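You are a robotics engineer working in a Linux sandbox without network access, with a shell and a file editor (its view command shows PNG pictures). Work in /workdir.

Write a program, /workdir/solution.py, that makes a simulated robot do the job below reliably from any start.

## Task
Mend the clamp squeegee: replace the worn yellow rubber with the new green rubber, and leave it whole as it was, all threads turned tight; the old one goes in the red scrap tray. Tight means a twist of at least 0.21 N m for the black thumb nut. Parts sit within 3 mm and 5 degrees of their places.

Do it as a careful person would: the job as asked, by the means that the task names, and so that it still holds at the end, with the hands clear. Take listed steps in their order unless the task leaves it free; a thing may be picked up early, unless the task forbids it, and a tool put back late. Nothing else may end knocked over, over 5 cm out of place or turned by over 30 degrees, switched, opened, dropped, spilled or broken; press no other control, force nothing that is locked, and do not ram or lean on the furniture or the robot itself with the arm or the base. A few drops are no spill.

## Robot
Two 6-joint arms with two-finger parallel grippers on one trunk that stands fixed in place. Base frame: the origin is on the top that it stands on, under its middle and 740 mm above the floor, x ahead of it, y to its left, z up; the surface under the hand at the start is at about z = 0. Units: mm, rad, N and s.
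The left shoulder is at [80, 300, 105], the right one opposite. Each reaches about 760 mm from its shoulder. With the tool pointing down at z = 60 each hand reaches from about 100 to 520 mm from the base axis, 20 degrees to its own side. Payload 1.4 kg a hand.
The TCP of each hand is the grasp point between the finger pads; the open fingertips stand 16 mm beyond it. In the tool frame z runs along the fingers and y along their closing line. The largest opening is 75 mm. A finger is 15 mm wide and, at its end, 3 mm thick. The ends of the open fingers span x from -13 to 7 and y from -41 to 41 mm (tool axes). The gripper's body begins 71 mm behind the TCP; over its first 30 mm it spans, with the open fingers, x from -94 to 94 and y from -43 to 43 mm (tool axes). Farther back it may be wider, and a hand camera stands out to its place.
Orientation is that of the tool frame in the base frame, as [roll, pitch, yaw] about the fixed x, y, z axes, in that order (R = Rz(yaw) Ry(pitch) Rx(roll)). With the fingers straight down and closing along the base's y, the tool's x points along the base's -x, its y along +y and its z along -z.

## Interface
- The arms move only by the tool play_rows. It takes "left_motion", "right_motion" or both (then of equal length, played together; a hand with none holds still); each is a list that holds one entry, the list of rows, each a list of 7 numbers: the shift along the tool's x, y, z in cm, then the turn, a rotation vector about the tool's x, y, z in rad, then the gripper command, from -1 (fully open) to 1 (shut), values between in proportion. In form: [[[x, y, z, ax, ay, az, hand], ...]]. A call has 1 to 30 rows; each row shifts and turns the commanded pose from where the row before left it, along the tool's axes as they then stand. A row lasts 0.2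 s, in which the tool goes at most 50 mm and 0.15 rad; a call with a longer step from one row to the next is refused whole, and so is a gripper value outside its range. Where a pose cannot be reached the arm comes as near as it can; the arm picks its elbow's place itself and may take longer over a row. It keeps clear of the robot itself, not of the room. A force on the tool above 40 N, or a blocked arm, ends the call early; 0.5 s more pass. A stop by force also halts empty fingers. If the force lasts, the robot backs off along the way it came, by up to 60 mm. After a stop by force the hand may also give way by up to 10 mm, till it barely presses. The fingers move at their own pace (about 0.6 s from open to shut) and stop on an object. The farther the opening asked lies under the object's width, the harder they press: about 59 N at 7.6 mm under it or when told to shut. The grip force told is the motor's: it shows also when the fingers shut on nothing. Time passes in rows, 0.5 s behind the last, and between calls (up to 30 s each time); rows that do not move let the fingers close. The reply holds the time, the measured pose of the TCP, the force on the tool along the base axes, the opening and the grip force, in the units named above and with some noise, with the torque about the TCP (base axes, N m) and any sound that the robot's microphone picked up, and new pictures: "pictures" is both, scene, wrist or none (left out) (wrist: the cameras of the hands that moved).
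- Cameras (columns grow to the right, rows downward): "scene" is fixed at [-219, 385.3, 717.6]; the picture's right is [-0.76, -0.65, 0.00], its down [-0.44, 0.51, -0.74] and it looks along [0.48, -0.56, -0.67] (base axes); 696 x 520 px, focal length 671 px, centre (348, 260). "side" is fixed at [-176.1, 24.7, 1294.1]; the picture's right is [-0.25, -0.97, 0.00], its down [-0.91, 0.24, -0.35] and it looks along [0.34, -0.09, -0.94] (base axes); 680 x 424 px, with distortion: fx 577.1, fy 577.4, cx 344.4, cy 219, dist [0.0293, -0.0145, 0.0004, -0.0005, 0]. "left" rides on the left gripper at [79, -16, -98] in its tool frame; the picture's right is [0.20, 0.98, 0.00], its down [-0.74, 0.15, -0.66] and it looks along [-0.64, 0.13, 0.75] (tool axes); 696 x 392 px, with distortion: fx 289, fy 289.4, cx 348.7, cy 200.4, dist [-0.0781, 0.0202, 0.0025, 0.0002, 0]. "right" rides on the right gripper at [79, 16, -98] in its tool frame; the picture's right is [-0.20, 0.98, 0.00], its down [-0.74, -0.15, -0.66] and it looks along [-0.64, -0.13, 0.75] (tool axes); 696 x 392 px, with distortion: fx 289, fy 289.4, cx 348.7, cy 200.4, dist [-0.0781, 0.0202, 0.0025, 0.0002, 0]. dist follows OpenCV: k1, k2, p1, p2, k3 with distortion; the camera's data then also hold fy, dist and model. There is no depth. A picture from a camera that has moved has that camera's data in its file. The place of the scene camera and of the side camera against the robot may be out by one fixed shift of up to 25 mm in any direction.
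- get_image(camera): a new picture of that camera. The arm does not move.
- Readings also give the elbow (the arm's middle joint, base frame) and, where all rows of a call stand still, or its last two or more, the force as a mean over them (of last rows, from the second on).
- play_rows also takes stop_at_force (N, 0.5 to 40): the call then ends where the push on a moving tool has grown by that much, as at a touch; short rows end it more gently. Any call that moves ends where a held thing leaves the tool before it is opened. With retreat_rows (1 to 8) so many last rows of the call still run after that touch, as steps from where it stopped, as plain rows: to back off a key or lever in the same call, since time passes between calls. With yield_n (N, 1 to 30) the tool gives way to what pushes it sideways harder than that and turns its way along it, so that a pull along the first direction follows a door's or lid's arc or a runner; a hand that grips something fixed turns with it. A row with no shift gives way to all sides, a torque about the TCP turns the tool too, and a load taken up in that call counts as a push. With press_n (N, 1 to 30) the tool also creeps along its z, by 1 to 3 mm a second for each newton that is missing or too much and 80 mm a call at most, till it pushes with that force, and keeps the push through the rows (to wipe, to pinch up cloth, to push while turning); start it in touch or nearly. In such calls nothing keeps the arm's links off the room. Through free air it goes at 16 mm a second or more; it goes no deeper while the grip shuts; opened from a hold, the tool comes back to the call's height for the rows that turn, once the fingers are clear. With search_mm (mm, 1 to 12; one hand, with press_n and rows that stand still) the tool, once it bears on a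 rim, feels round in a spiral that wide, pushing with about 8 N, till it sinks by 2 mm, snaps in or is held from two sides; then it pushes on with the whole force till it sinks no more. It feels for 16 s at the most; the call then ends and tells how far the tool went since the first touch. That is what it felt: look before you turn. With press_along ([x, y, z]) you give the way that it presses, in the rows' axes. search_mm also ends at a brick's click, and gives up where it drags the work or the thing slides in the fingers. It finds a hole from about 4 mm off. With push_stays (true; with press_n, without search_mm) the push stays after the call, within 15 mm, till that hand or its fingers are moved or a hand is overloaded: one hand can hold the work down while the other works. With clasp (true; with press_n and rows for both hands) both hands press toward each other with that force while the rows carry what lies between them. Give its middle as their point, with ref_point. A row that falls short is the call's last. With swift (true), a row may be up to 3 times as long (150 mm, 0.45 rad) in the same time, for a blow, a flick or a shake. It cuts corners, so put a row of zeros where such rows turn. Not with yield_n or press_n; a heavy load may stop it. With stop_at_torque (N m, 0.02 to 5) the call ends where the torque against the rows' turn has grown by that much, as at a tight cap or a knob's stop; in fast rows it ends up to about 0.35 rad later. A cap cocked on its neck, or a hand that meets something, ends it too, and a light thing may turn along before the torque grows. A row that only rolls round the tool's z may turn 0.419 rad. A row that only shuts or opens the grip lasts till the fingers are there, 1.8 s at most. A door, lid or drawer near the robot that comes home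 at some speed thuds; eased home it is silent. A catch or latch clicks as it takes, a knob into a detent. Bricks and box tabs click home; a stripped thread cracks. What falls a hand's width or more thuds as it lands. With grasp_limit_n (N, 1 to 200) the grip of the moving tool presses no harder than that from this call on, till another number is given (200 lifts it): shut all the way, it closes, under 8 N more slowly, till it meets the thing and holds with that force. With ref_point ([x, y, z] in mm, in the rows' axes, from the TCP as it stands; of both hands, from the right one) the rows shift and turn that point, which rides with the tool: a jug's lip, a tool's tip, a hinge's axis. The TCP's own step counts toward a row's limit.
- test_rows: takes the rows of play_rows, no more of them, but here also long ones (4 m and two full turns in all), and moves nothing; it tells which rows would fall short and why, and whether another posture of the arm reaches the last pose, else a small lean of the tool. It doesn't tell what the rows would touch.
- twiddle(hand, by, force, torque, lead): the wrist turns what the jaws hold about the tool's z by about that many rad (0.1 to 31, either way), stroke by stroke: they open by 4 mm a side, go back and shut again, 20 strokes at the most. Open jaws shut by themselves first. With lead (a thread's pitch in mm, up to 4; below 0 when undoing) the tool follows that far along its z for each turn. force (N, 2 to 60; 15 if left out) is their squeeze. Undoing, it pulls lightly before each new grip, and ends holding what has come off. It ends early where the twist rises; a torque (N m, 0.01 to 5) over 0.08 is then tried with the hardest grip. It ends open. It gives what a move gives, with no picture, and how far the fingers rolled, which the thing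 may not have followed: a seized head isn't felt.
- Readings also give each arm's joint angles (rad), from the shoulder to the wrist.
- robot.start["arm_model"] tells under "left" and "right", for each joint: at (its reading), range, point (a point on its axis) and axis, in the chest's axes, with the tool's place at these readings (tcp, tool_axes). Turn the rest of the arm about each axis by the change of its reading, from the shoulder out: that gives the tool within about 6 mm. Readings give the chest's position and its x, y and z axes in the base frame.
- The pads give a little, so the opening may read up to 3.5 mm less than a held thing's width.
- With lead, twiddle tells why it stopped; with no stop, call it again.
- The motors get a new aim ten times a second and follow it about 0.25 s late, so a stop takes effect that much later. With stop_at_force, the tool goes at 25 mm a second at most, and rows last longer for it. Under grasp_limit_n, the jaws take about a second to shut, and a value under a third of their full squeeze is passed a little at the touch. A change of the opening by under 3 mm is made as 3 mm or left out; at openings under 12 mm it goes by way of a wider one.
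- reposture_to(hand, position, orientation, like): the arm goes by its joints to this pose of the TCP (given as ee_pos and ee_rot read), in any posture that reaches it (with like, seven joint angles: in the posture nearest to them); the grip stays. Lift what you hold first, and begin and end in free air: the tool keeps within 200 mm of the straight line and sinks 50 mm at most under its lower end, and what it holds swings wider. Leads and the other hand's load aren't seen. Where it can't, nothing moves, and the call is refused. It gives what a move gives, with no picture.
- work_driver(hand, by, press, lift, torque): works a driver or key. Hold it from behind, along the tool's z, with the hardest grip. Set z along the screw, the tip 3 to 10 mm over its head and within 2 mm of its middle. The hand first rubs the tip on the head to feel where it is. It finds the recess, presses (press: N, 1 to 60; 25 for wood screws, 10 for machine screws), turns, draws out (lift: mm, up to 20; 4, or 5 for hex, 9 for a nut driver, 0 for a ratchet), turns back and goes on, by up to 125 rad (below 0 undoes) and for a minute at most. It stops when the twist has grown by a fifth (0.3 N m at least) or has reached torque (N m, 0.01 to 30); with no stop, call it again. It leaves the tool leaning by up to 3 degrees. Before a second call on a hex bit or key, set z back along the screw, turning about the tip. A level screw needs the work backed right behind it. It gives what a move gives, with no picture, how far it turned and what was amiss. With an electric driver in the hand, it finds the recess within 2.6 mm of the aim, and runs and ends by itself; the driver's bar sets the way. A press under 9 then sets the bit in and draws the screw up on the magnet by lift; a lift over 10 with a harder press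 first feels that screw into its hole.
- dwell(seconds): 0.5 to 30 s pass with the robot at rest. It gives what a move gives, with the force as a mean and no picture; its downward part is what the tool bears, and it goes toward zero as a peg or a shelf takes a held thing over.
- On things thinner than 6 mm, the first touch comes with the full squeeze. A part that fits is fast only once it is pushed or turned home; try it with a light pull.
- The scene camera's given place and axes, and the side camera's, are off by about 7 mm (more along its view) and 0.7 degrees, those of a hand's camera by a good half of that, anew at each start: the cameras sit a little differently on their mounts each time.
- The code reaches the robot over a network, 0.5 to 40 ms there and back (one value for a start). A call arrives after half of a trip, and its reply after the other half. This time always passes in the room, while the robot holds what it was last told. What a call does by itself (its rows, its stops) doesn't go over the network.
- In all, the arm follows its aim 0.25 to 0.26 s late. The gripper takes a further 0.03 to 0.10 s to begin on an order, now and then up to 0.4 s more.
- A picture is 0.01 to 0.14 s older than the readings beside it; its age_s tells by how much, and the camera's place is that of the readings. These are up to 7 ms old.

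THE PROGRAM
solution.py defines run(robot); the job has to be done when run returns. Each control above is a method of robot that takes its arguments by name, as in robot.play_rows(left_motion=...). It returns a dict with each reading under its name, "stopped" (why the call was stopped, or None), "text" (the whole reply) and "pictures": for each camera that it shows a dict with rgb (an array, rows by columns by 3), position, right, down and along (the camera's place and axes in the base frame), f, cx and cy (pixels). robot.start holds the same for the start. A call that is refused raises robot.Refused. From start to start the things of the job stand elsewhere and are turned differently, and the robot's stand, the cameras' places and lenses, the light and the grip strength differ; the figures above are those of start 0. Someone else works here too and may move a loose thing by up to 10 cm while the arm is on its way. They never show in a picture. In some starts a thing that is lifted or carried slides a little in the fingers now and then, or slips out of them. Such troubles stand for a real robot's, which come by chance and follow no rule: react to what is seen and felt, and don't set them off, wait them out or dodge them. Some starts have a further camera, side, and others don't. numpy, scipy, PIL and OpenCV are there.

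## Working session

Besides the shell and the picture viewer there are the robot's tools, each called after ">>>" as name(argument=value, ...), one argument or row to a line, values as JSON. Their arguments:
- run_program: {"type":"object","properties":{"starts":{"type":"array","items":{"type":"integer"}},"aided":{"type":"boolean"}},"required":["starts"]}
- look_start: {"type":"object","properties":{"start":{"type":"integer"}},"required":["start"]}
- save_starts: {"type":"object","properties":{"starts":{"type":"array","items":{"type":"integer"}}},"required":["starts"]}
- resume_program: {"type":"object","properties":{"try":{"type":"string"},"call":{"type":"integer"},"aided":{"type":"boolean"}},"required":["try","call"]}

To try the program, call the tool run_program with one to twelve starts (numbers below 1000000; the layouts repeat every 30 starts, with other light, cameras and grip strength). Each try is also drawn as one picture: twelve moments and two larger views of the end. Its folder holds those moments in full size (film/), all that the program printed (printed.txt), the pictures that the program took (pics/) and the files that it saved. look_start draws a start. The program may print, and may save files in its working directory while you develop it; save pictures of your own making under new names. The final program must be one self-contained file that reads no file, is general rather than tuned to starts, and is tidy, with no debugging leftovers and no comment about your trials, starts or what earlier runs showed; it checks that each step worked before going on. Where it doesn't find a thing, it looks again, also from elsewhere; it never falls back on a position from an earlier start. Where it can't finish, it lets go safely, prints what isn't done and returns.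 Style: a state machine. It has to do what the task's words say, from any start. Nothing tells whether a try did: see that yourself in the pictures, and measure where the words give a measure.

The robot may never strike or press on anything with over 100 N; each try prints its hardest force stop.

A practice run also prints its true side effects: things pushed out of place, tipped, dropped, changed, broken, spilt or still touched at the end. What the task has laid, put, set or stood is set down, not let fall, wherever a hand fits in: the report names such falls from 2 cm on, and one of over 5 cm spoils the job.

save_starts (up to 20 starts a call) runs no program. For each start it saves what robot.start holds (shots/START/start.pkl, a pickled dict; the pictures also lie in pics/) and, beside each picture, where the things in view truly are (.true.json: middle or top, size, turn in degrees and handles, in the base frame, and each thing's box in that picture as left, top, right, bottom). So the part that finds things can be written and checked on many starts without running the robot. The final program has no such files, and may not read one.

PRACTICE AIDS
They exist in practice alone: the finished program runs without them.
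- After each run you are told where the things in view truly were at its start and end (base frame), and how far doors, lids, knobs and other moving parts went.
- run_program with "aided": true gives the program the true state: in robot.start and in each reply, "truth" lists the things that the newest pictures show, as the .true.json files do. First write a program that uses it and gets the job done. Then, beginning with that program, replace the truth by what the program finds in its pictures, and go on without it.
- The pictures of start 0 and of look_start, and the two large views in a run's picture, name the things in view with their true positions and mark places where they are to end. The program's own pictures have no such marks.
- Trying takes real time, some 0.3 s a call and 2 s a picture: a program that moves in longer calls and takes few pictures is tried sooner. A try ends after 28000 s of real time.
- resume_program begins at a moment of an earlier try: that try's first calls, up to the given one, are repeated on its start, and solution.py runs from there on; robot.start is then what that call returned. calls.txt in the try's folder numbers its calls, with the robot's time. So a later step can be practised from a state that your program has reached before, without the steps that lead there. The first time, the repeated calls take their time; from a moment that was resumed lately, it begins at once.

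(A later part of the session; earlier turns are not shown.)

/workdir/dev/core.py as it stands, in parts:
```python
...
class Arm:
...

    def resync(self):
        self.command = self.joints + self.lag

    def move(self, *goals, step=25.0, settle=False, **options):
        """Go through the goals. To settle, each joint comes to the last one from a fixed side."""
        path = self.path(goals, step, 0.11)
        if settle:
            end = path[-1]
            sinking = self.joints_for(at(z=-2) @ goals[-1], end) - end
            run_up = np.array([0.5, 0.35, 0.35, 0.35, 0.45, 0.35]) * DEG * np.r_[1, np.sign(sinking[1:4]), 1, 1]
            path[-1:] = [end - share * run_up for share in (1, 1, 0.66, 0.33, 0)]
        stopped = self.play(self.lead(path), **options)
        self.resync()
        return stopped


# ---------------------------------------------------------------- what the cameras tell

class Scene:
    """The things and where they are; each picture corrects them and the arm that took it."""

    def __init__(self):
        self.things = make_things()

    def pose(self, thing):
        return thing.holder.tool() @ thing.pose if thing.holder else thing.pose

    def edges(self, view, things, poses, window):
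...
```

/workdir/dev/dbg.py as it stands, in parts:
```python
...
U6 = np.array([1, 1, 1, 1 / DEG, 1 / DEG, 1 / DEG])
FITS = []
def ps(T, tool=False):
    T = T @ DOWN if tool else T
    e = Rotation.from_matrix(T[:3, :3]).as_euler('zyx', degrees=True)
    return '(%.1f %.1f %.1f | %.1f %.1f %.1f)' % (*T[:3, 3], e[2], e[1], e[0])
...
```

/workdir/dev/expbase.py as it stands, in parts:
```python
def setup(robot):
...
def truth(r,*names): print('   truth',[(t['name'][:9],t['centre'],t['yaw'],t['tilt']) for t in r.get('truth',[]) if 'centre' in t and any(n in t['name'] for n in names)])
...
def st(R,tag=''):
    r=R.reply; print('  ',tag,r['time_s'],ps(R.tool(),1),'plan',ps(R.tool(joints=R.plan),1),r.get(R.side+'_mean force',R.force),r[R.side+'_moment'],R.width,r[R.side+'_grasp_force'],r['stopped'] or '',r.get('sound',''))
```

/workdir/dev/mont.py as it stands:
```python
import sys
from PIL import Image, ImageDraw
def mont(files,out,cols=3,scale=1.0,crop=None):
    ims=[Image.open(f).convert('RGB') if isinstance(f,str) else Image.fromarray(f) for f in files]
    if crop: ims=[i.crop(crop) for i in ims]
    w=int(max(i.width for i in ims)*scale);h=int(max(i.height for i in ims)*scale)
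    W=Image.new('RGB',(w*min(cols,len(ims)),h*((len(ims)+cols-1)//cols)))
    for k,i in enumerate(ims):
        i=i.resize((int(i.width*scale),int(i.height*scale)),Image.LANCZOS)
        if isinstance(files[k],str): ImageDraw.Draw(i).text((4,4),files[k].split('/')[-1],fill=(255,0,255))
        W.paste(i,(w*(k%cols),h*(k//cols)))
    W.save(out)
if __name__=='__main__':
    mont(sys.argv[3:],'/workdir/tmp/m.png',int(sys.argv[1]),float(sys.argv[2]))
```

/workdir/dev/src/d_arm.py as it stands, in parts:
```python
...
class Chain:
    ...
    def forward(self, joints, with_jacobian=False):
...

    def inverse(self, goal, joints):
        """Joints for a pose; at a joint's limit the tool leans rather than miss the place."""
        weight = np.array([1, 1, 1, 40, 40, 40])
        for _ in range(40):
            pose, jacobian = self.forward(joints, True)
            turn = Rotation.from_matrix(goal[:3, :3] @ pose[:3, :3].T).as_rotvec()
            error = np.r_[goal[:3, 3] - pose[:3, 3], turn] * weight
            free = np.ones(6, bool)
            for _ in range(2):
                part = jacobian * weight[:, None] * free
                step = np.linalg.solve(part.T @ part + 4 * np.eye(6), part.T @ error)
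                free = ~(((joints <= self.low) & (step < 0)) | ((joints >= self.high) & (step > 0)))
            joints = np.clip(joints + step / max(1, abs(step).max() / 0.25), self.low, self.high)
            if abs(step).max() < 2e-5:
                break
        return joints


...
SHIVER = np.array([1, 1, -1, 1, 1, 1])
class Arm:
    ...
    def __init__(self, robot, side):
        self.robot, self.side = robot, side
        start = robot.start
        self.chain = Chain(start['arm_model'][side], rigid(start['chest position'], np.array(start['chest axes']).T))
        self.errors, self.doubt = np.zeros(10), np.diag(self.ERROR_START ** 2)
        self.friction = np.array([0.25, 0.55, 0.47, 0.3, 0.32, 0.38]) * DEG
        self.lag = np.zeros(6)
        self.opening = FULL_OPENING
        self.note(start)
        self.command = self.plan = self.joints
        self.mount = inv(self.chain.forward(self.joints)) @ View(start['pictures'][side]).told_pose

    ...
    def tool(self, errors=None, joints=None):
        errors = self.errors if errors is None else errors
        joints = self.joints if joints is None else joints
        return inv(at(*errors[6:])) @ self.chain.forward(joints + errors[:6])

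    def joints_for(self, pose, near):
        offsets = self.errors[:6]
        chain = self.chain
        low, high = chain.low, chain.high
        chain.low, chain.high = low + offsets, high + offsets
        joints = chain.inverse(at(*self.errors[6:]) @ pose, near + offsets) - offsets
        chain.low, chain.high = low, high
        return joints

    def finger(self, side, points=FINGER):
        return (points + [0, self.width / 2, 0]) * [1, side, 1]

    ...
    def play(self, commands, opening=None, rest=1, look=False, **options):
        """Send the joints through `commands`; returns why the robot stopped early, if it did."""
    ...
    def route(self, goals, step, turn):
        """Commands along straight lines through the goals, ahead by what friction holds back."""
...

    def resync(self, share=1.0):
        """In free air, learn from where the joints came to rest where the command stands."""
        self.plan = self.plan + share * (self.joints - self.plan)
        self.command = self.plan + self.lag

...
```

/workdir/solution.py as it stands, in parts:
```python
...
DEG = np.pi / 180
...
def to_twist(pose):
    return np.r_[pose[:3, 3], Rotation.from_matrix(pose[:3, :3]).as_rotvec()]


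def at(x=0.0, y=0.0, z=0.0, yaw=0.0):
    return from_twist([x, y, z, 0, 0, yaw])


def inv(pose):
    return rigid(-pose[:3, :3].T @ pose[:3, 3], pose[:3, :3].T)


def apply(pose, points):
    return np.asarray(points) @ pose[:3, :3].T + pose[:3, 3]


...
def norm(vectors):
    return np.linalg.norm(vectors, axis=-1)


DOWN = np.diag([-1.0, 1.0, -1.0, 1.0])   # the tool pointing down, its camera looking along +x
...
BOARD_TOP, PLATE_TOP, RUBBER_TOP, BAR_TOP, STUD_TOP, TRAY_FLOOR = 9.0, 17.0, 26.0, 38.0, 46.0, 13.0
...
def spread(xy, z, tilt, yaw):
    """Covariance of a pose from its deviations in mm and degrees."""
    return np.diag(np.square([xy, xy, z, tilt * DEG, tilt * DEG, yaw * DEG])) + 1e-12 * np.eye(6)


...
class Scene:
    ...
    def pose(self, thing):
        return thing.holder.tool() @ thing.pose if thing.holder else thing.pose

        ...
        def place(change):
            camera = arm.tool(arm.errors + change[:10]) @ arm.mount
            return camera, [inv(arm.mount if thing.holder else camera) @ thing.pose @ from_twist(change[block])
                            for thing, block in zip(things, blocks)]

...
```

>>> run_program(
  starts=[0],
  aided=true,
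)

```text
start 0: the program ran to its end; ended at 140 s after 73 calls; force stops 0; side effects: squeegee nut1 is still touched; picture: runs/007_start0/film.png
truly, at the start (base frame, mm): new green rubber middle [296.0, 210.0, 22.0], turned -2.0 degrees; clamp bar middle [306.0, -115.0, 32.0], turned -92.0 degrees; black thumb nut middle [308.0, -55.0, 46.0], turned -92.0 degrees; black thumb nut middle [304.0, -175.0, 46.0], turned -92.0 degrees; worn yellow rubber middle [296.0, -115.0, 21.0], turned -92.0 degrees; red scrap tray top [277.0, -384.0, 13.0], turned -2.0 degrees; red scrap tray middle [277.0, -384.0, 20.0], turned -2.0 degrees; squeegee handle middle [343.0, -116.0, 28.0], turned -92.0 degrees; squeegee board middle [286.0, -115.0, 9.0], turned -92.0 degrees; squeegee leaflet middle [543.0, -64.0, 133.0], turned -91.0 degrees
truly, at the end (base frame, mm): new green rubber middle [296.0, 210.0, 22.0], turned -2.0 degrees; clamp bar middle [306.0, -115.0, 32.0], turned -92.0 degrees; black thumb nut middle [308.0, -55.0, 46.0], turned -92.0 degrees; black thumb nut middle [304.0, -174.0, 68.0], turned 12.0 degrees; worn yellow rubber middle [296.0, -114.0, 22.0], turned -92.0 degrees; red scrap tray top [277.0, -384.0, 13.0], turned -2.0 degrees; squeegee board middle [286.0, -115.0, 9.0], turned -92.0 degrees; squeegee handle middle [343.0, -116.0, 28.0], turned -92.0 degrees; red scrap tray middle [277.0, -384.0, 20.0], turned -2.0 degrees; squeegee leaflet middle [543.0, -64.0, 133.0], turned -91.0 degrees
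 (-2.2 -57.7 59.9 | 0.9 0.5 124.9) plan (-0.0 -60.0 59.1 | -0.0 -0.0 124.5) [-0.4  0.6  1.5] [0.0, -0.04, -0.03] 26.9 16.2  
   turn4 72.8 (-0.4 -60.2 59.9 | -0.5 0.0 124.5) plan (-0.0 -60.0 59.6 | -0.0 -0.0 124.5) [0.6 0.7 0.9] [-0.01, 0.14, -0.02] 26.9 16.1  
   turn5 81.3 (-1.9 -58.1 60.4 | 0.3 0.3 124.6) plan (-0.0 -60.0 60.2 | -0.0 -0.0 124.5) [-0.7 -0.3  1.1] [0.0, -0.15, -0.03] 26.6 16.4  
   turn6 89.8 (-0.7 -60.0 62.5 | -0.7 -0.4 124.5) plan (-0.0 -60.0 60.7 | -0.0 -0.0 124.5) [0.6 0.9 2.7] [0.01, 0.11, 0.01] 26.9 15.7  
   turn7 98.5 (-2.0 -58.5 61.4 | 0.8 0.7 124.8) plan (-0.0 -60.0 61.2 | -0.0 -0.0 124.5) [ 1.3 -0.5  2.5] [-0.03, 0.14, 0.03] 26.9 16.0  
   turn8 107.2 (-0.7 -59.6 62.5 | -0.4 0.1 124.9) plan (-0.0 -60.0 61.7 | -0.0 -0.0 124.5) [ 0.  -0.3  1.1] [0.01, 0.0, -0.04] 26.6 15.4  
   turn9 115.4 (-2.6 -57.7 62.8 | 0.8 0.5 124.4) plan (-0.0 -60.0 62.3 | -0.0 -0.0 124.5) [-0.4  0.9  1.6] [-0.05, 0.16, 0.01] 26.9 14.8  
   pull 116.8 (-3.4 -58.1 63.6 | 0.6 0.8 125.0) plan (-0.0 -60.0 68.3 | 0.0 -0.0 124.5) [-0.36, -0.43, -6.22] [-0.02, -0.02, 0.0] 26.9 14.8  
4  116.8 (-2.2 -58.6 63.1 | 0.8 0.8 124.8) [-0.8  0.1 -5.1] 26.9 board:0.96 handle:0.29 old:0.57 bar:0.19 nut0:0.75
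(-0.7 -60.2 44.4 | 0.0 -0.0 0.0) (0.0 -0.1 26.0 | 0.0 -0.0 -0.0)
   turn10 126.1 (-0.3 -60.1 62.4 | 0.0 0.0 124.3) plan (-0.0 -60.0 62.8 | -0.0 -0.0 124.5) [ 0.8  0.2 -0.7] [-0.04, -0.01, -0.03] 27.3 16.5  
   pull 127.4 (-0.9 -60.2 63.8 | -0.1 0.2 124.5) plan (-0.0 -60.0 68.8 | 0.0 -0.0 124.5) [0.33, -0.21, -6.58] [-0.03, -0.03, 0.01] 27.3 15.8  
5  127.4 (-0.2 -60.3 63.5 | -0.1 0.5 124.5) [ 0.6  0.5 -6. ] 27.3 board:0.98 handle:0.67 old:0.68 bar:0.52 nut0:0.74
(-0.3 -60.1 44.8 | 0.0 -0.0 0.0) (-0.0 -0.1 26.0 | -0.0 -0.0 -0.0)
   turn11 137.1 (-0.3 -59.4 63.5 | 0.3 -0.2 124.7) plan (-0.0 -60.0 63.3 | -0.0 -0.0 124.5) [ 1.  -0.1 -0.3] [0.01, -0.02, 0.02] 26.9 15.3  
   pull 138.5 (0.3 -59.7 69.7 | 0.0 -0.0 124.8) plan (-0.0 -60.0 69.3 | 0.0 -0.0 124.5) [0.04, -0.18, -0.8] [-0.02, 0.02, -0.07] 26.9 15.0  
6  138.5 (-0.2 -59.8 69.9 | -0.0 0.2 124.9) [ 0.5  0.4 -0.6] 26.9 board:0.97 handle:0.76 old:0.90 bar:0.88 nut0:0.09
(-0.0 -60.0 43.8 | 0.0 -0.0 -0.0) (-0.1 -0.1 26.0 | -0.0 -0.0 -0.1)
   up 139.5 (-0.1 -59.6 79.5 | 0.2 -0.1 124.9) plan (-0.1 -59.6 79.5 | 0.2 -0.1 124.9) [ 0.4 -0.1 -0.9] [-0.01, -0.01, 0.02] 26.9 15.3  
   truth [('clamp bar', [306.0, -115.0, 32.0], -92.0, 0), ('black thu', [308.0, -55.0, 46.0], -92.0, 0), ('black thu', [304.0, -174.0, 68.0], 12.0, 0)]
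```

```bash
cd /workdir && sed -n 13,34p runs/007_start0/printed.txt; sed -n 30,45p runs/007_start0/calls.txt | cut -c1-200; python3 dev/mont.py 2 0.9 runs/007_start0/fit/00[3456].jpg
```

```text
   loosen 22.0 (-0.4 -59.7 57.1 | -0.2 0.3 -47.3) plan (0.0 -60.0 57.5 | 0.0 0.0 -47.3) [-1.2 -1.   0.1] [0.12, -0.1, -0.04] 26.9 35.4  
   turn0 24.7 (-0.3 -60.0 58.7 | -0.3 -0.4 124.8) plan (-0.0 -60.0 57.5 | -0.0 -0.0 124.5) [-0.7  1.5  1.6] [-0.14, 0.04, -0.03] 26.9 35.4  
   back 28.4 (1.2 -60.8 57.5 | -0.3 -0.4 -64.9) plan (1.2 -60.8 57.5 | -0.3 -0.4 -64.9) [ 0.9  0.2 -1. ] [0.02, 0.03, 0.02] 43.8 0.0  
   shut 30.3 (0.4 -60.7 57.0 | -0.3 -0.3 -64.9) plan (1.2 -60.8 57.5 | -0.3 -0.4 -64.9) [0.51, 0.06, 0.31] [0.03, -0.03, 0.04] 26.6 17.2  
   turn1 33.4 (-0.4 -59.7 58.3 | -0.0 0.3 124.8) plan (-0.0 -60.0 58.1 | -0.0 -0.0 124.5) [-0.8 -0.5  0.7] [0.06, -0.08, 0.04] 26.6 16.6  
   back 37.1 (-1.4 -58.2 57.8 | 0.3 0.3 -64.2) plan (-1.4 -58.2 57.8 | 0.3 0.3 -64.2) [1.3 0.2 0.2] [-0.03, 0.01, -0.03] 43.8 0.1  
   shut 39.0 (-1.4 -58.0 57.7 | 0.4 0.1 -64.4) plan (-1.4 -58.2 57.8 | 0.3 0.3 -64.2) [0.57, -0.09, 0.09] [0.03, 0.09, 0.02] 26.9 14.9  
   turn2 41.9 (1.0 -62.5 59.3 | -0.8 -0.4 124.7) plan (-0.0 -60.0 58.6 | -0.0 -0.0 124.5) [ 1.6  0.1 -0.8] [-0.06, 0.06, 0.0] 26.9 14.6  
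   pull3 43.2 (0.5 -62.6 59.4 | -0.9 -0.1 124.9) plan (-0.0 -60.0 61.6 | 0.0 -0.0 124.5) [-0.2, -0.66, -1.11] [0.05, -0.17, 0.04] 26.9 15.2  
   pull6 44.5 (-0.2 -62.2 59.9 | -0.7 0.1 124.9) plan (-0.0 -60.0 64.6 | 0.0 -0.0 124.5) [1.11, -0.8, -3.81] [-0.01, -0.08, 0.0] 26.9 15.3  
   pull9 45.8 (-0.4 -62.3 60.5 | -0.8 0.2 124.9) plan (-0.0 -60.0 67.6 | 0.0 -0.0 124.5) [0.99, -0.51, -4.99] [0.02, -0.08, 0.03] 26.9 14.3  
   pull12 47.2 (-0.3 -61.7 63.3 | -0.6 0.5 125.1) plan (-0.0 -60.0 70.6 | 0.0 -0.0 124.5) [0.56, -0.41, -6.43] [-0.04, -0.07, -0.02] 26.9 13.8  
   pull0 48.5 (0.4 -61.8 58.9 | -0.7 0.3 125.2) plan (-0.0 -60.0 58.6 | 0.0 -0.0 124.5) [-0.38, 0.18, 4.72] [0.06, -0.05, -0.01] 26.9 14.0  
   pull-3 49.8 (0.4 -61.7 58.8 | -0.6 0.2 125.3) plan (0.0 -60.0 55.6 | 0.0 0.0 124.5) [-0.47, -0.03, 4.56] [0.07, 0.0, 0.01] 26.9 14.2  
   pull-6 51.1 (0.4 -61.7 58.7 | -0.6 0.2 125.3) plan (0.0 -60.0 52.6 | 0.0 0.0 124.5) [-0.79, 0.52, 7.71] [0.03, -0.06, 0.01] 26.9 13.8  
   pull-9 52.4 (0.4 -61.8 58.4 | -0.3 -0.3 125.3) plan (0.0 -60.0 49.6 | 0.0 0.0 124.5) [-0.93, 0.7, 7.95] [0.05, 0.06, 0.04] 26.9 14.3  
   pull-12 53.8 (0.3 -61.8 58.0 | -0.6 -0.5 125.4) plan (0.0 -60.0 46.6 | 0.0 0.0 124.5) [-1.64, 0.45, 10.96] [0.03, 0.0, 0.03] 26.9 13.9  
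   pull0 55.1 (0.1 -62.3 58.9 | -0.7 -0.4 125.4) plan (-0.0 -60.0 58.6 | 0.0 -0.0 124.5) [-0.51, -0.92, -3.71] [-0.02, -0.1, 0.02] 26.9 13.9  
   turn3 64.1 (-2.2 -57.7 59.9 | 0.9 0.5 124.9) plan (-0.0 -60.0 59.1 | -0.0 -0.0 124.5) [-0.4  0.6  1.5] [0.0, -0.04, -0.03] 26.9 16.2  
   turn4 72.8 (-0.4 -60.2 59.9 | -0.5 0.0 124.5) plan (-0.0 -60.0 59.6 | -0.0 -0.0 124.5) [0.6 0.7 0.9] [-0.01, 0.14, -0.02] 26.9 16.1  
   turn5 81.3 (-1.9 -58.1 60.4 | 0.3 0.3 124.6) plan (-0.0 -60.0 60.2 | -0.0 -0.0 124.5) [-0.7 -0.3  1.1] [0.0, -0.15, -0.03] 26.6 16.4  
   turn6 89.8 (-0.7 -60.0 62.5 | -0.7 -0.4 124.5) plan (-0.0 -60.0 60.7 | -0.0 -0.0 124.5) [0.6 0.9 2.7] [0.01, 0.11, 0.01] 26.9 15.7  
30 53.8 s play_rows
31 55.1 s play_rows
32 56.0 s play_rows
33 58.7 s play_rows
34 60.6 s play_rows
35 64.1 s play_rows
36 65.0 s play_rows
37 67.8 s play_rows
38 69.9 s play_rows
39 72.8 s play_rows
40 73.5 s play_rows
41 76.2 s play_rows
42 78.2 s play_rows
43 81.3 s play_rows
44 82.2 s play_rows
45 84.9 s play_rows
```

View /workdir/tmp/m.png

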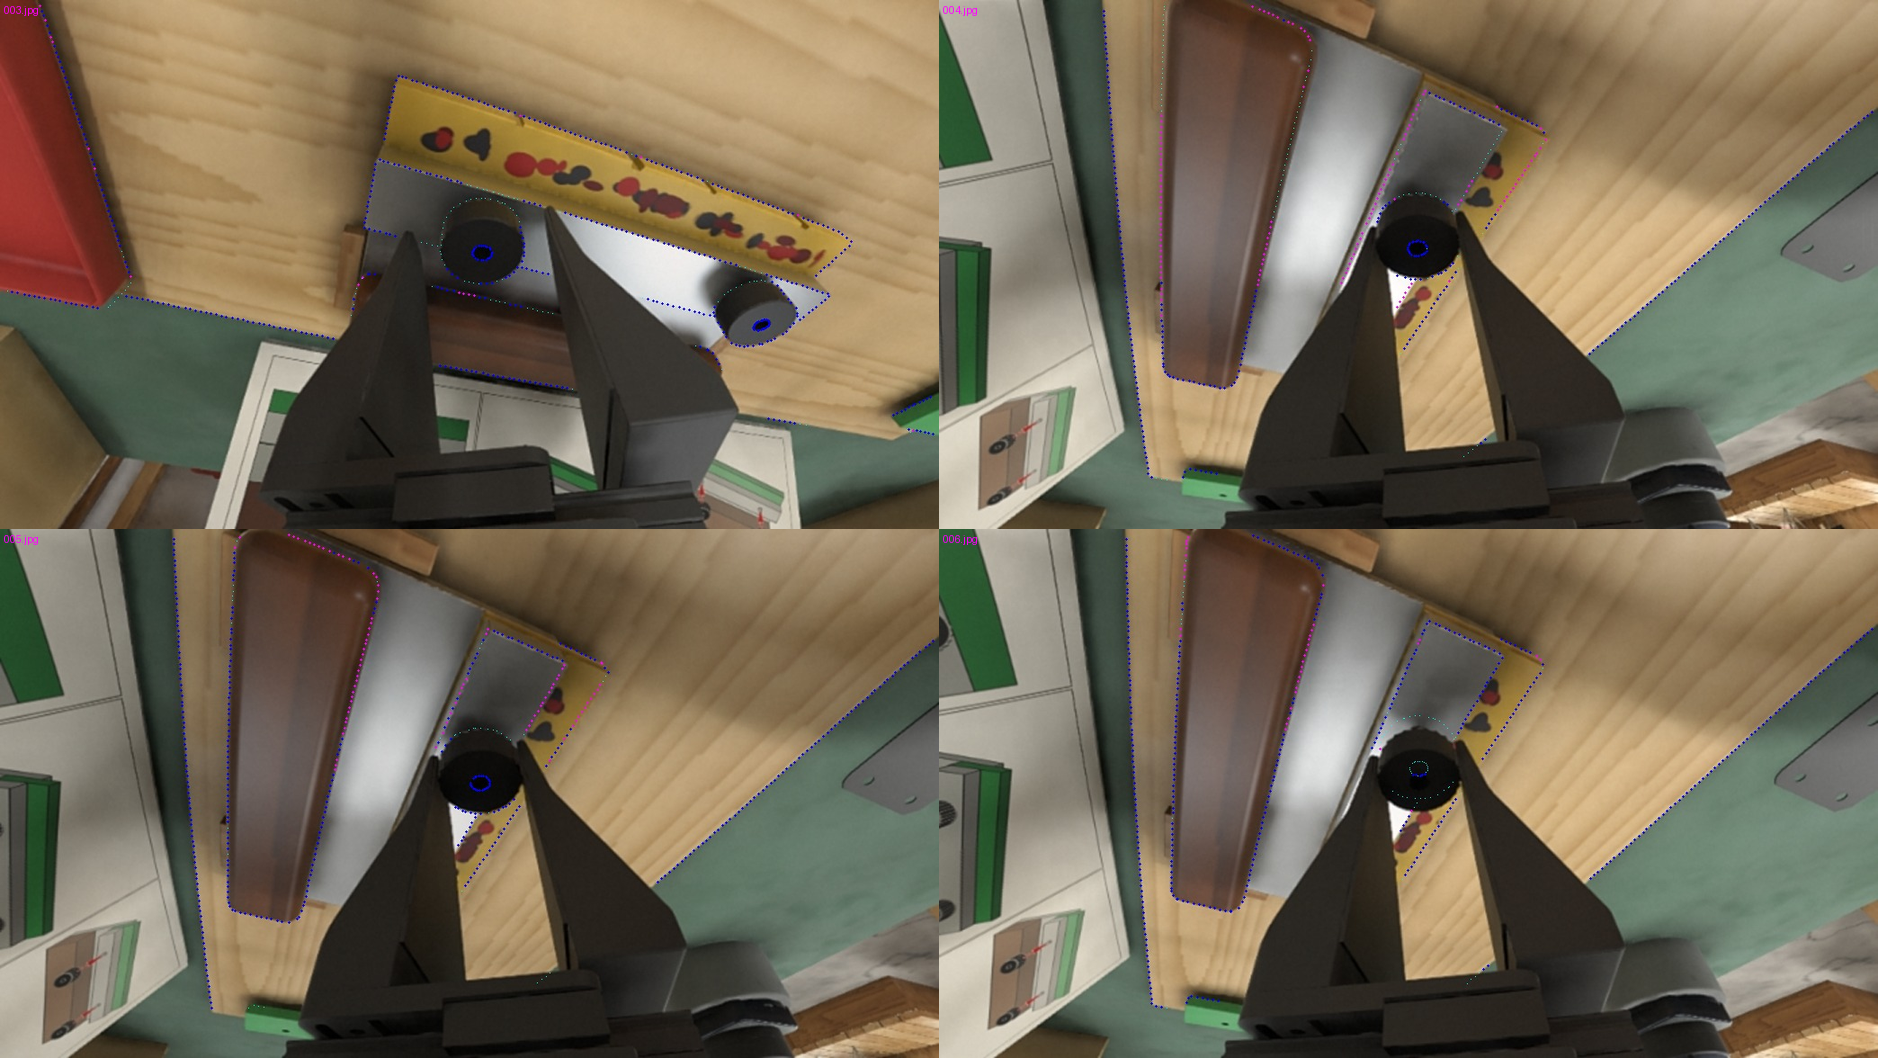

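```bash
cd /workdir/dev && python3 - <<'E'
s=open('src/d_arm.py').read()
a=s.index("    def resync(")
s=s[:a]+'''    def resync(self):
        """In free air, learn from where the joints came to rest where the command stands."""
        share = self.unsure / (self.unsure + 1)
        self.plan = self.plan + share * (self.joints - self.plan)
        self.command = self.plan + self.lag
        self.unsure *= 1 - share

    def move(self, *goals, step=25.0, turn=0.11, settle=False, free=True, **options):
        """Go through the goals. To settle, a fading shiver then frees the joints of their friction."""
        before = self.plan
        commands = self.route(goals, step, turn)
        self.unsure += 0.1 + 30 * np.sum((self.plan - before)[:5] ** 2)
        if settle:
            commands += [self.plan + (-1) ** k * size * self.friction * SHIVER
                         for k, size in enumerate(np.linspace(2.6, 0, 10))]
            self.lag = np.zeros(6)
        stopped = self.play(commands, **options)
        if stopped:
            self.lag, self.unsure = np.zeros(6), 1e3
        if free or stopped:
            self.resync()
        if stopped:
            self.unsure = 20.0
        return stopped


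'''
s=s.replace("""        self.lag = np.zeros(6)
        self.opening = FULL""","""        self.lag, self.unsure = np.zeros(6), 20.0
        self.opening = FULL""")
s=s.replace('''    def inverse(self, goal, joints):
        """Joints for a pose; at a joint's limit the tool leans rather than miss the place."""''','''    def inverse(self, goal, joints, offsets=0.0):
        """Joint readings for a pose; at a joint's limit the tool leans rather than miss the place."""''')
s=s.replace("pose, jacobian = self.forward(joints, True)","pose, jacobian = self.forward(joints + offsets, True)")
a=s.index("        offsets = self.errors[:6]\n"); b=s.index("    def finger(")
s=s[:a]+"        return self.chain.inverse(at(*self.errors[6:]) @ pose, near, self.errors[:6])\n\n"+s[b:]
open('src/d_arm.py','w').write(s)
E
cat > exp6.py <<'E'
def run(robot):
    sc,R,look=setup(robot); th=sc.things
    def shaken():
        for n in ('handle','old','bar','nut0','nut1'):
            if not th[n].holder: th[n].doubt=th[n].doubt+spread(1.5,0,0,0 if 'nut' in n else .7)
    def align(goal,tol=.6,tag='',**kw):
        for k in range(3):
            R.move(goal(),settle=True,look=True,**kw); look(tag=tag)
            e=to_twist(inv(goal())@R.tool()); print('   err',e*U6)
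            if norm(e[:2])<tol: break
    def hold(t):
        t.pose=inv(R.tool())@t.pose; t.holder=R; t.doubt=spread(1,1,1.5,0 if 'nut' in t.name else 1); R.unsure+=5
    def release(t,opening):
        t.pose=sc.pose(t); t.holder=None; t.doubt=spread(2,2,2,0 if 'nut' in t.name else 2); R.play([],opening=opening); R.unsure+=5
    R.move(at(-20,-60,95,70*DEG)@DOWN,look=True); look(w=(16,8,4,2.5))
    H=1.65
    for name,park in (('nut0',(-70,-60)),('nut1',(-70,10))):
        nut=th[name]; b=apply(inv(at(*R.errors[6:])),R.chain.points[0]); az=np.arctan2(nut.pose[1,3]-b[1],nut.pose[0,3]-b[0])
        R.move(at(*nut.pose[:2,3],85,az)@DOWN,look=True,opening=44); look()
        align(lambda: at(*nut.pose[:2,3],57,az)@DOWN,step=8,tag=name)
        x,y=nut.pose[:2,3]; z=57
        for k in range(18):
            R.move(at(x,y,z,az-H)@DOWN,turn=.36,swift=True,free=False); st(R,'back')
            R.play([],opening=0,grasp_limit_n=40 if k==0 else 15)
            z+=H/np.pi
            R.move(at(x,y,z,az+H)@DOWN,turn=.3,swift=True,free=False); st(R,f'turn{k}')
            if k>=9:
                z0=R.tool()[2,3]
                R.move(at(x,y,z+5,az+H)@DOWN,free=False,rest=2); st(R,'pull')
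                if R.tool()[2,3]>z0+3: break
                R.move(at(x,y,z,az+H)@DOWN,free=False)
            R.play([],opening=38)
        R.move(at(x,y,72,az+H)@DOWN,at(x,y,72,az)@DOWN,look=True); shaken()
        nut.pose=at(*R.tool()[:2,3],R.tool()[2,3]-19); hold(nut); look(tag='held'); print('   inhand',ps(DOWN@nut.pose))
        R.move(at(-25,y,72,az)@DOWN,at(*park,45,az)@DOWN,look=True); look()
        R.move(at(*park,25,az)@DOWN,step=4,free=False,look=True); st(R,'set'); look(); print(ps(sc.pose(nut)))
        release(nut,42); R.move(at(*park,85,az)@DOWN,step=12,look=True); look(tag='parked'); print(ps(nut.pose)); truth(R.reply,'nut','bar')
    for p in (at(0,-60,72,0),at(0,60,72,30*DEG)):
        R.move(p@DOWN,look=True); look(tag='studs')
    for name,grasp,op,park in (('bar',at(0,-8,17.5,90*DEG),44,at(-20,-165,BOARD_TOP,-90*DEG)),('old',at(-10,-8,17,90*DEG),64,at(-20,-280,TRAY_FLOOR,-90*DEG))):
        t=th[name]; grasp=grasp@DOWN
        R.move(at(z=35)@t.pose@grasp,look=True,opening=op); look()
        align(lambda: at(z=12)@t.pose@grasp,step=8,tag=name)
        R.move(t.pose@grasp,step=4,settle=True,look=True); look(); st(R,'down')
        R.play([],opening=0,grasp_limit_n=40 if name=='bar' else 20,look=True); st(R,'shut'); hold(t); shaken(); look(); print('   inhand',ps(grasp@t.pose))
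        P=R.tool(joints=R.plan)
        for d in (5,10,20,30,40):
            R.move(at(z=d)@P,step=3,free=False,rest=2,look=True); st(R,f'lift{d}'); t.doubt+=spread(.3,.3,1,.3); look(); print('   inhand',ps(grasp@t.pose),ps(sc.pose(t)))
            if sc.pose(t)[2,3]>52: break
        R.resync()
        R.move(at(z=45)@park@inv(t.pose),look=True); t.doubt+=spread(.3,.3,1,.3); look(); print('   inhand',ps(grasp@t.pose),ps(sc.pose(t)))
        R.move(at(z=8)@park@inv(t.pose),step=10); R.move(at(z=-5)@park@inv(t.pose),step=3,free=False,look=True); st(R,'set'); look(); print(ps(sc.pose(t)))
        release(t,op); R.move(at(z=60)@R.tool(joints=R.plan),step=12,look=True); look(tag='parked'); print(ps(t.pose)); truth(R.reply,'worn','bar','handle')
        for p in (at(0,-60,72,0),at(0,60,72,30*DEG),at(0,-40,72,90*DEG)):
            R.move(p@DOWN,look=True); look(tag='studs')
    pickle.dump(FITS,open('fits.pkl','wb'))
    R.robot=None; pickle.dump((sc,R),open('state.pkl','wb'))
E
cat src/[a-e]_*.py dbg.py expbase.py exp6.py > ../solution.py
```

```text
(no output)
```

>>> run_program(
  starts=[0,3],
  aided=true,
)

```text
start 0: the program crashed; ended at 323 s after 158 calls; force stops 0; side effects: none; picture: runs/008_start0/film.png
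truly, at the start (base frame, mm): new green rubber middle [296.0, 210.0, 22.0], turned -2.0 degrees; clamp bar middle [306.0, -115.0, 32.0], turned -92.0 degrees; black thumb nut middle [308.0, -55.0, 46.0], turned -92.0 degrees; black thumb nut middle [304.0, -175.0, 46.0], turned -92.0 degrees; worn yellow rubber middle [296.0, -115.0, 21.0], turned -92.0 degrees; red scrap tray top [277.0, -384.0, 13.0], turned -2.0 degrees; red scrap tray middle [277.0, -384.0, 20.0], turned -2.0 degrees; squeegee handle middle [343.0, -116.0, 28.0], turned -92.0 degrees; squeegee board middle [286.0, -115.0, 9.0], turned -92.0 degrees; squeegee leaflet middle [543.0, -64.0, 133.0], turned -91.0 degrees
truly, at the end (base frame, mm): new green rubber middle [296.0, 210.0, 22.0], turned -2.0 degrees; clamp bar middle [325.0, -276.0, 15.0], turned 178.0 degrees; black thumb nut middle [234.0, -106.0, 17.0], turned -79.0 degrees; black thumb nut middle [233.0, -174.0, 17.0], turned -76.0 degrees; worn yellow rubber middle [276.0, -383.0, 18.0], turned 178.0 degrees; red scrap tray top [277.0, -385.0, 13.0], turned -2.0 degrees; squeegee board middle [286.0, -115.0, 9.0], turned -92.0 degrees; squeegee handle middle [343.0, -117.0, 28.0], turned -91.0 degrees; red scrap tray middle [277.0, -385.0, 20.0], turned -2.0 degrees; squeegee leaflet middle [543.0, -64.0, 133.0], turned -91.0 degrees
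 0.0] 48.3 16.9  
39  302.4 (-10.0 -9.7 53.8 | -0.2 -0.1 90.5) [-0.3  0.7 -2.6] 48.3 board:1.00 handle:0.87 old:0.71 nut0:0.80 nut1:0.88
   inhand (0.5 0.5 -1.9 | 1.2 -0.2 -0.2) (0.4 -1.1 34.9 | 1.0 -0.2 0.4)
   lift30 304.2 (-9.4 -9.4 62.6 | -0.2 -0.1 90.5) plan (-9.5 -9.7 63.8 | -0.1 0.0 90.4) [0.13, -0.24, -1.61] [-0.01, 0.01, -0.03] 48.3 17.0  
40  304.2 (-9.6 -9.3 62.8 | -0.2 -0.1 90.5) [ 0.1  0.5 -1.3] 48.3 board:1.00 handle:0.80 old:0.73 nut0:0.82 nut1:0.86
   inhand (0.6 0.7 -2.2 | 1.5 -0.3 -0.1) (1.0 -0.6 43.5 | 1.3 -0.4 0.5)
   lift40 306.1 (-8.9 -10.1 72.0 | -0.2 -0.1 90.4) plan (-9.5 -9.7 73.8 | -0.1 0.0 90.4) [0.04, -0.23, -1.43] [-0.02, -0.01, -0.05] 48.3 16.8  
41  306.1 (-9.5 -9.3 72.1 | -0.2 -0.0 90.6) [-0.5  0.9 -1.5] 48.3 board:1.00 handle:0.78 old:0.75 nut0:0.85 nut1:0.86
   inhand (0.6 0.8 -2.3 | 1.4 -0.4 -0.1) (1.1 -0.5 52.9 | 1.3 -0.5 0.5)
42  309.9 (-27.7 -267.0 78.7 | 1.1 1.2 -0.1) [-0.2  0.5 -1.8] 48.3 board:0.99 handle:0.56 tray:0.81 old:0.89 bar:1.00
   inhand (0.4 1.2 -2.0 | 1.0 -0.2 -0.1) (-19.0 -277.0 59.4 | 0.9 0.1 -90.2)
   set 313.3 (-28.7 -269.3 30.0 | 0.2 0.7 0.1) plan (-28.8 -269.7 27.2 | 0.2 1.0 0.1) [0.1 0.6 4.2] [-0.06, -0.04, 0.01] 48.3 16.9  
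43  313.3 (-29.1 -269.4 30.2 | 0.3 0.8 0.0) [0.1 0.6 4.2] 48.3 board:1.00 handle:0.56 tray:0.88 bar:0.94
(-20.2 -279.7 11.1 | 0.1 -0.3 -90.0)
44 parked 316.0 (-28.9 -269.9 89.2 | 0.1 0.7 -0.3) [-1.4  0.6 -0.3] 64.4 board:1.00 handle:0.58 tray:0.97 bar:0.99
(-20.2 -279.7 11.1 | 0.1 -0.3 -90.0)
   truth [('clamp bar', [281.0, -279.0, 15.0], 178.0, 0), ('worn yell', [276.0, -383.0, 18.0], 178.0, 0), ('squeegee ', [343.0, -117.0, 28.0], -91.0, 0)]
45 studs 318.6 (-1.5 -62.6 70.6 | -0.4 -0.1 -0.1) [-0.7 -0.8 -0.2] 64.4 board:0.93 handle:0.55 tray:0.55 bar:0.03 nut0:1.00
46 studs 320.4 (-2.2 60.9 72.6 | -0.5 0.0 30.3) [-1.  -0.6 -0.7] 64.4 board:0.72 handle:0.69 new:1.00
47 studs 323.2 (0.4 -39.1 70.1 | 0.2 0.4 90.1) [1.  1.1 0.2] 64.4 board:1.00 handle:0.76 nut0:0.87 nut1:0.88
Traceback (most recent call last):
  File "solution.py", line 657, in run
    R.robot=None; pickle.dump((sc,R),open('state.pkl','wb'))
                  ~~~~~~~~~~~^^^^^^^^^^^^^^^^^^^^^^^^^^^^^^^
_pickle.PicklingError: Can't pickle <class '<run_path>.Scene'>: import of module '<run_path>' failed

start 3: the program crashed; ended at 337 s after 168 calls; force stops 0; side effects: none; picture: runs/008_start3/film.png
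truly, at the start (base frame, mm): new green rubber middle [291.0, 215.0, 22.0], turned 5.0 degrees; clamp bar middle [342.0, -107.0, 32.0], turned -85.0 degrees; black thumb nut middle [336.0, -47.0, 46.0], turned -85.0 degrees; black thumb nut middle [348.0, -166.0, 46.0], turned -85.0 degrees; worn yellow rubber middle [332.0, -108.0, 21.0], turned -85.0 degrees; red scrap tray top [348.0, -377.0, 13.0], turned 5.0 degrees; red scrap tray middle [348.0, -377.0, 20.0], turned 5.0 degrees; squeegee handle middle [380.0, -103.0, 28.0], turned -85.0 degrees; squeegee board middle [322.0, -109.0, 9.0], turned -85.0 degrees; squeegee leaflet middle [604.0, -110.0, 133.0], turned -85.0 degrees
truly, at the end (base frame, mm): new green rubber middle [291.0, 215.0, 22.0], turned 5.0 degrees; clamp bar middle [338.0, -271.0, 15.0], turned -175.0 degrees; black thumb nut middle [272.0, -106.0, 17.0], turned -75.0 degrees; black thumb nut middle [282.0, -170.0, 17.0], turned 84.0 degrees; worn yellow rubber middle [346.0, -376.0, 18.0], turned -175.0 degrees; red scrap tray top [348.0, -377.0, 13.0], turned 5.0 degrees; squeegee board middle [322.0, -109.0, 9.0], turned -85.0 degrees; squeegee handle middle [379.0, -103.0, 28.0], turned -84.0 degrees; red scrap tray middle [348.0, -377.0, 20.0], turned 5.0 degrees; squeegee leaflet middle [604.0, -110.0, 133.0], turned -85.0 degrees
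 48.3 18.2  
37  316.4 (-10.4 -8.8 50.3 | -0.4 0.3 90.3) [ 0.   0.7 -1.3] 48.3 board:0.99 handle:0.61 old:0.65 nut0:0.10 nut1:0.81
   inhand (0.3 -0.0 -1.1 | 1.2 0.4 0.1) (-0.2 -0.9 32.1 | 0.8 0.8 0.4)
   lift30 318.2 (-9.9 -8.6 60.8 | -0.3 0.4 90.3) plan (-10.2 -7.6 63.3 | -0.1 0.2 90.2) [-0.47, 0.06, -1.67] [-0.04, -0.04, -0.03] 48.3 18.2  
38  318.2 (-10.1 -8.8 61.0 | -0.4 0.4 90.3) [-0.7 -0.3 -2.1] 48.3 board:1.00 handle:0.78 old:0.69 nut0:0.10 nut1:0.82
   inhand (0.4 0.0 -1.1 | 1.3 0.5 0.1) (0.2 -0.9 42.7 | 0.8 0.9 0.3)
   lift40 320.1 (-10.5 -8.2 68.5 | -0.2 0.8 90.3) plan (-10.2 -7.6 73.3 | -0.1 0.2 90.2) [-0.41, 0.05, -1.5] [-0.03, 0.0, -0.04] 48.3 17.9  
39  320.1 (-10.7 -7.9 68.6 | -0.2 0.8 90.3) [-0.1 -0.1 -1.8] 48.3 board:1.00 handle:0.82 old:0.68 nut0:0.13 nut1:0.84
   inhand (0.4 0.0 -1.1 | 1.3 0.5 0.1) (-0.5 0.1 50.3 | 1.1 1.3 0.3)
40  323.9 (-22.2 -267.4 76.4 | -0.0 0.5 -0.1) [-0.3  0.1 -1.5] 48.3 board:1.00 handle:0.49 tray:0.61 old:0.91 bar:1.00
   inhand (0.2 0.1 -0.9 | 1.3 0.3 0.3) (-14.2 -277.6 58.4 | 0.2 -0.8 -89.8)
   set 327.3 (-27.7 -268.3 30.0 | -0.2 1.1 -0.3) plan (-27.6 -269.7 26.1 | -0.3 1.3 -0.3) [-1.5 -0.6  0.1] [0.0, -0.09, -0.01] 48.3 18.5  
41  327.3 (-28.0 -268.5 30.1 | 0.1 1.0 -0.4) [-1.5 -0.6  0.1] 48.3 board:1.00 handle:0.40 tray:0.81 bar:0.93
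(-20.3 -278.7 12.0 | 0.4 -0.3 -90.1)
42 parked 330.0 (-28.3 -269.3 86.8 | -0.1 1.0 -0.5) [ 0.8 -0.9 -0.6] 64.3 board:0.99 handle:0.50 tray:0.95 bar:0.99
(-20.3 -278.7 12.0 | 0.4 -0.3 -90.1)
   truth [('clamp bar', [338.0, -271.0, 15.0], -175.0, 0), ('worn yell', [346.0, -376.0, 18.0], -175.0, 0), ('squeegee ', [379.0, -103.0, 28.0], -84.0, 0)]
43 studs 332.7 (-1.4 -60.5 74.2 | -0.3 0.2 0.2) [-0.7 -0.8 -1.2] 64.3 board:0.97 handle:0.45 tray:0.74 bar:1.00 nut0:0.00
44 studs 334.5 (0.9 57.1 68.4 | -0.4 -0.1 30.0) [-1.5 -1.1  0.1] 64.3 board:0.92 handle:0.63 new:0.99
45 studs 337.3 (0.3 -37.1 72.8 | -0.0 0.1 90.1) [ 0.9  0.4 -0.6] 64.3 board:0.97 handle:0.81 nut0:0.15 nut1:0.84
Traceback (most recent call last):
  File "solution.py", line 657, in run
    R.robot=None; pickle.dump((sc,R),open('state.pkl','wb'))
                  ~~~~~~~~~~~^^^^^^^^^^^^^^^^^^^^^^^^^^^^^^^
_pickle.PicklingError: Can't pickle <class '<run_path>.Scene'>: import of module '<run_path>' failed
```

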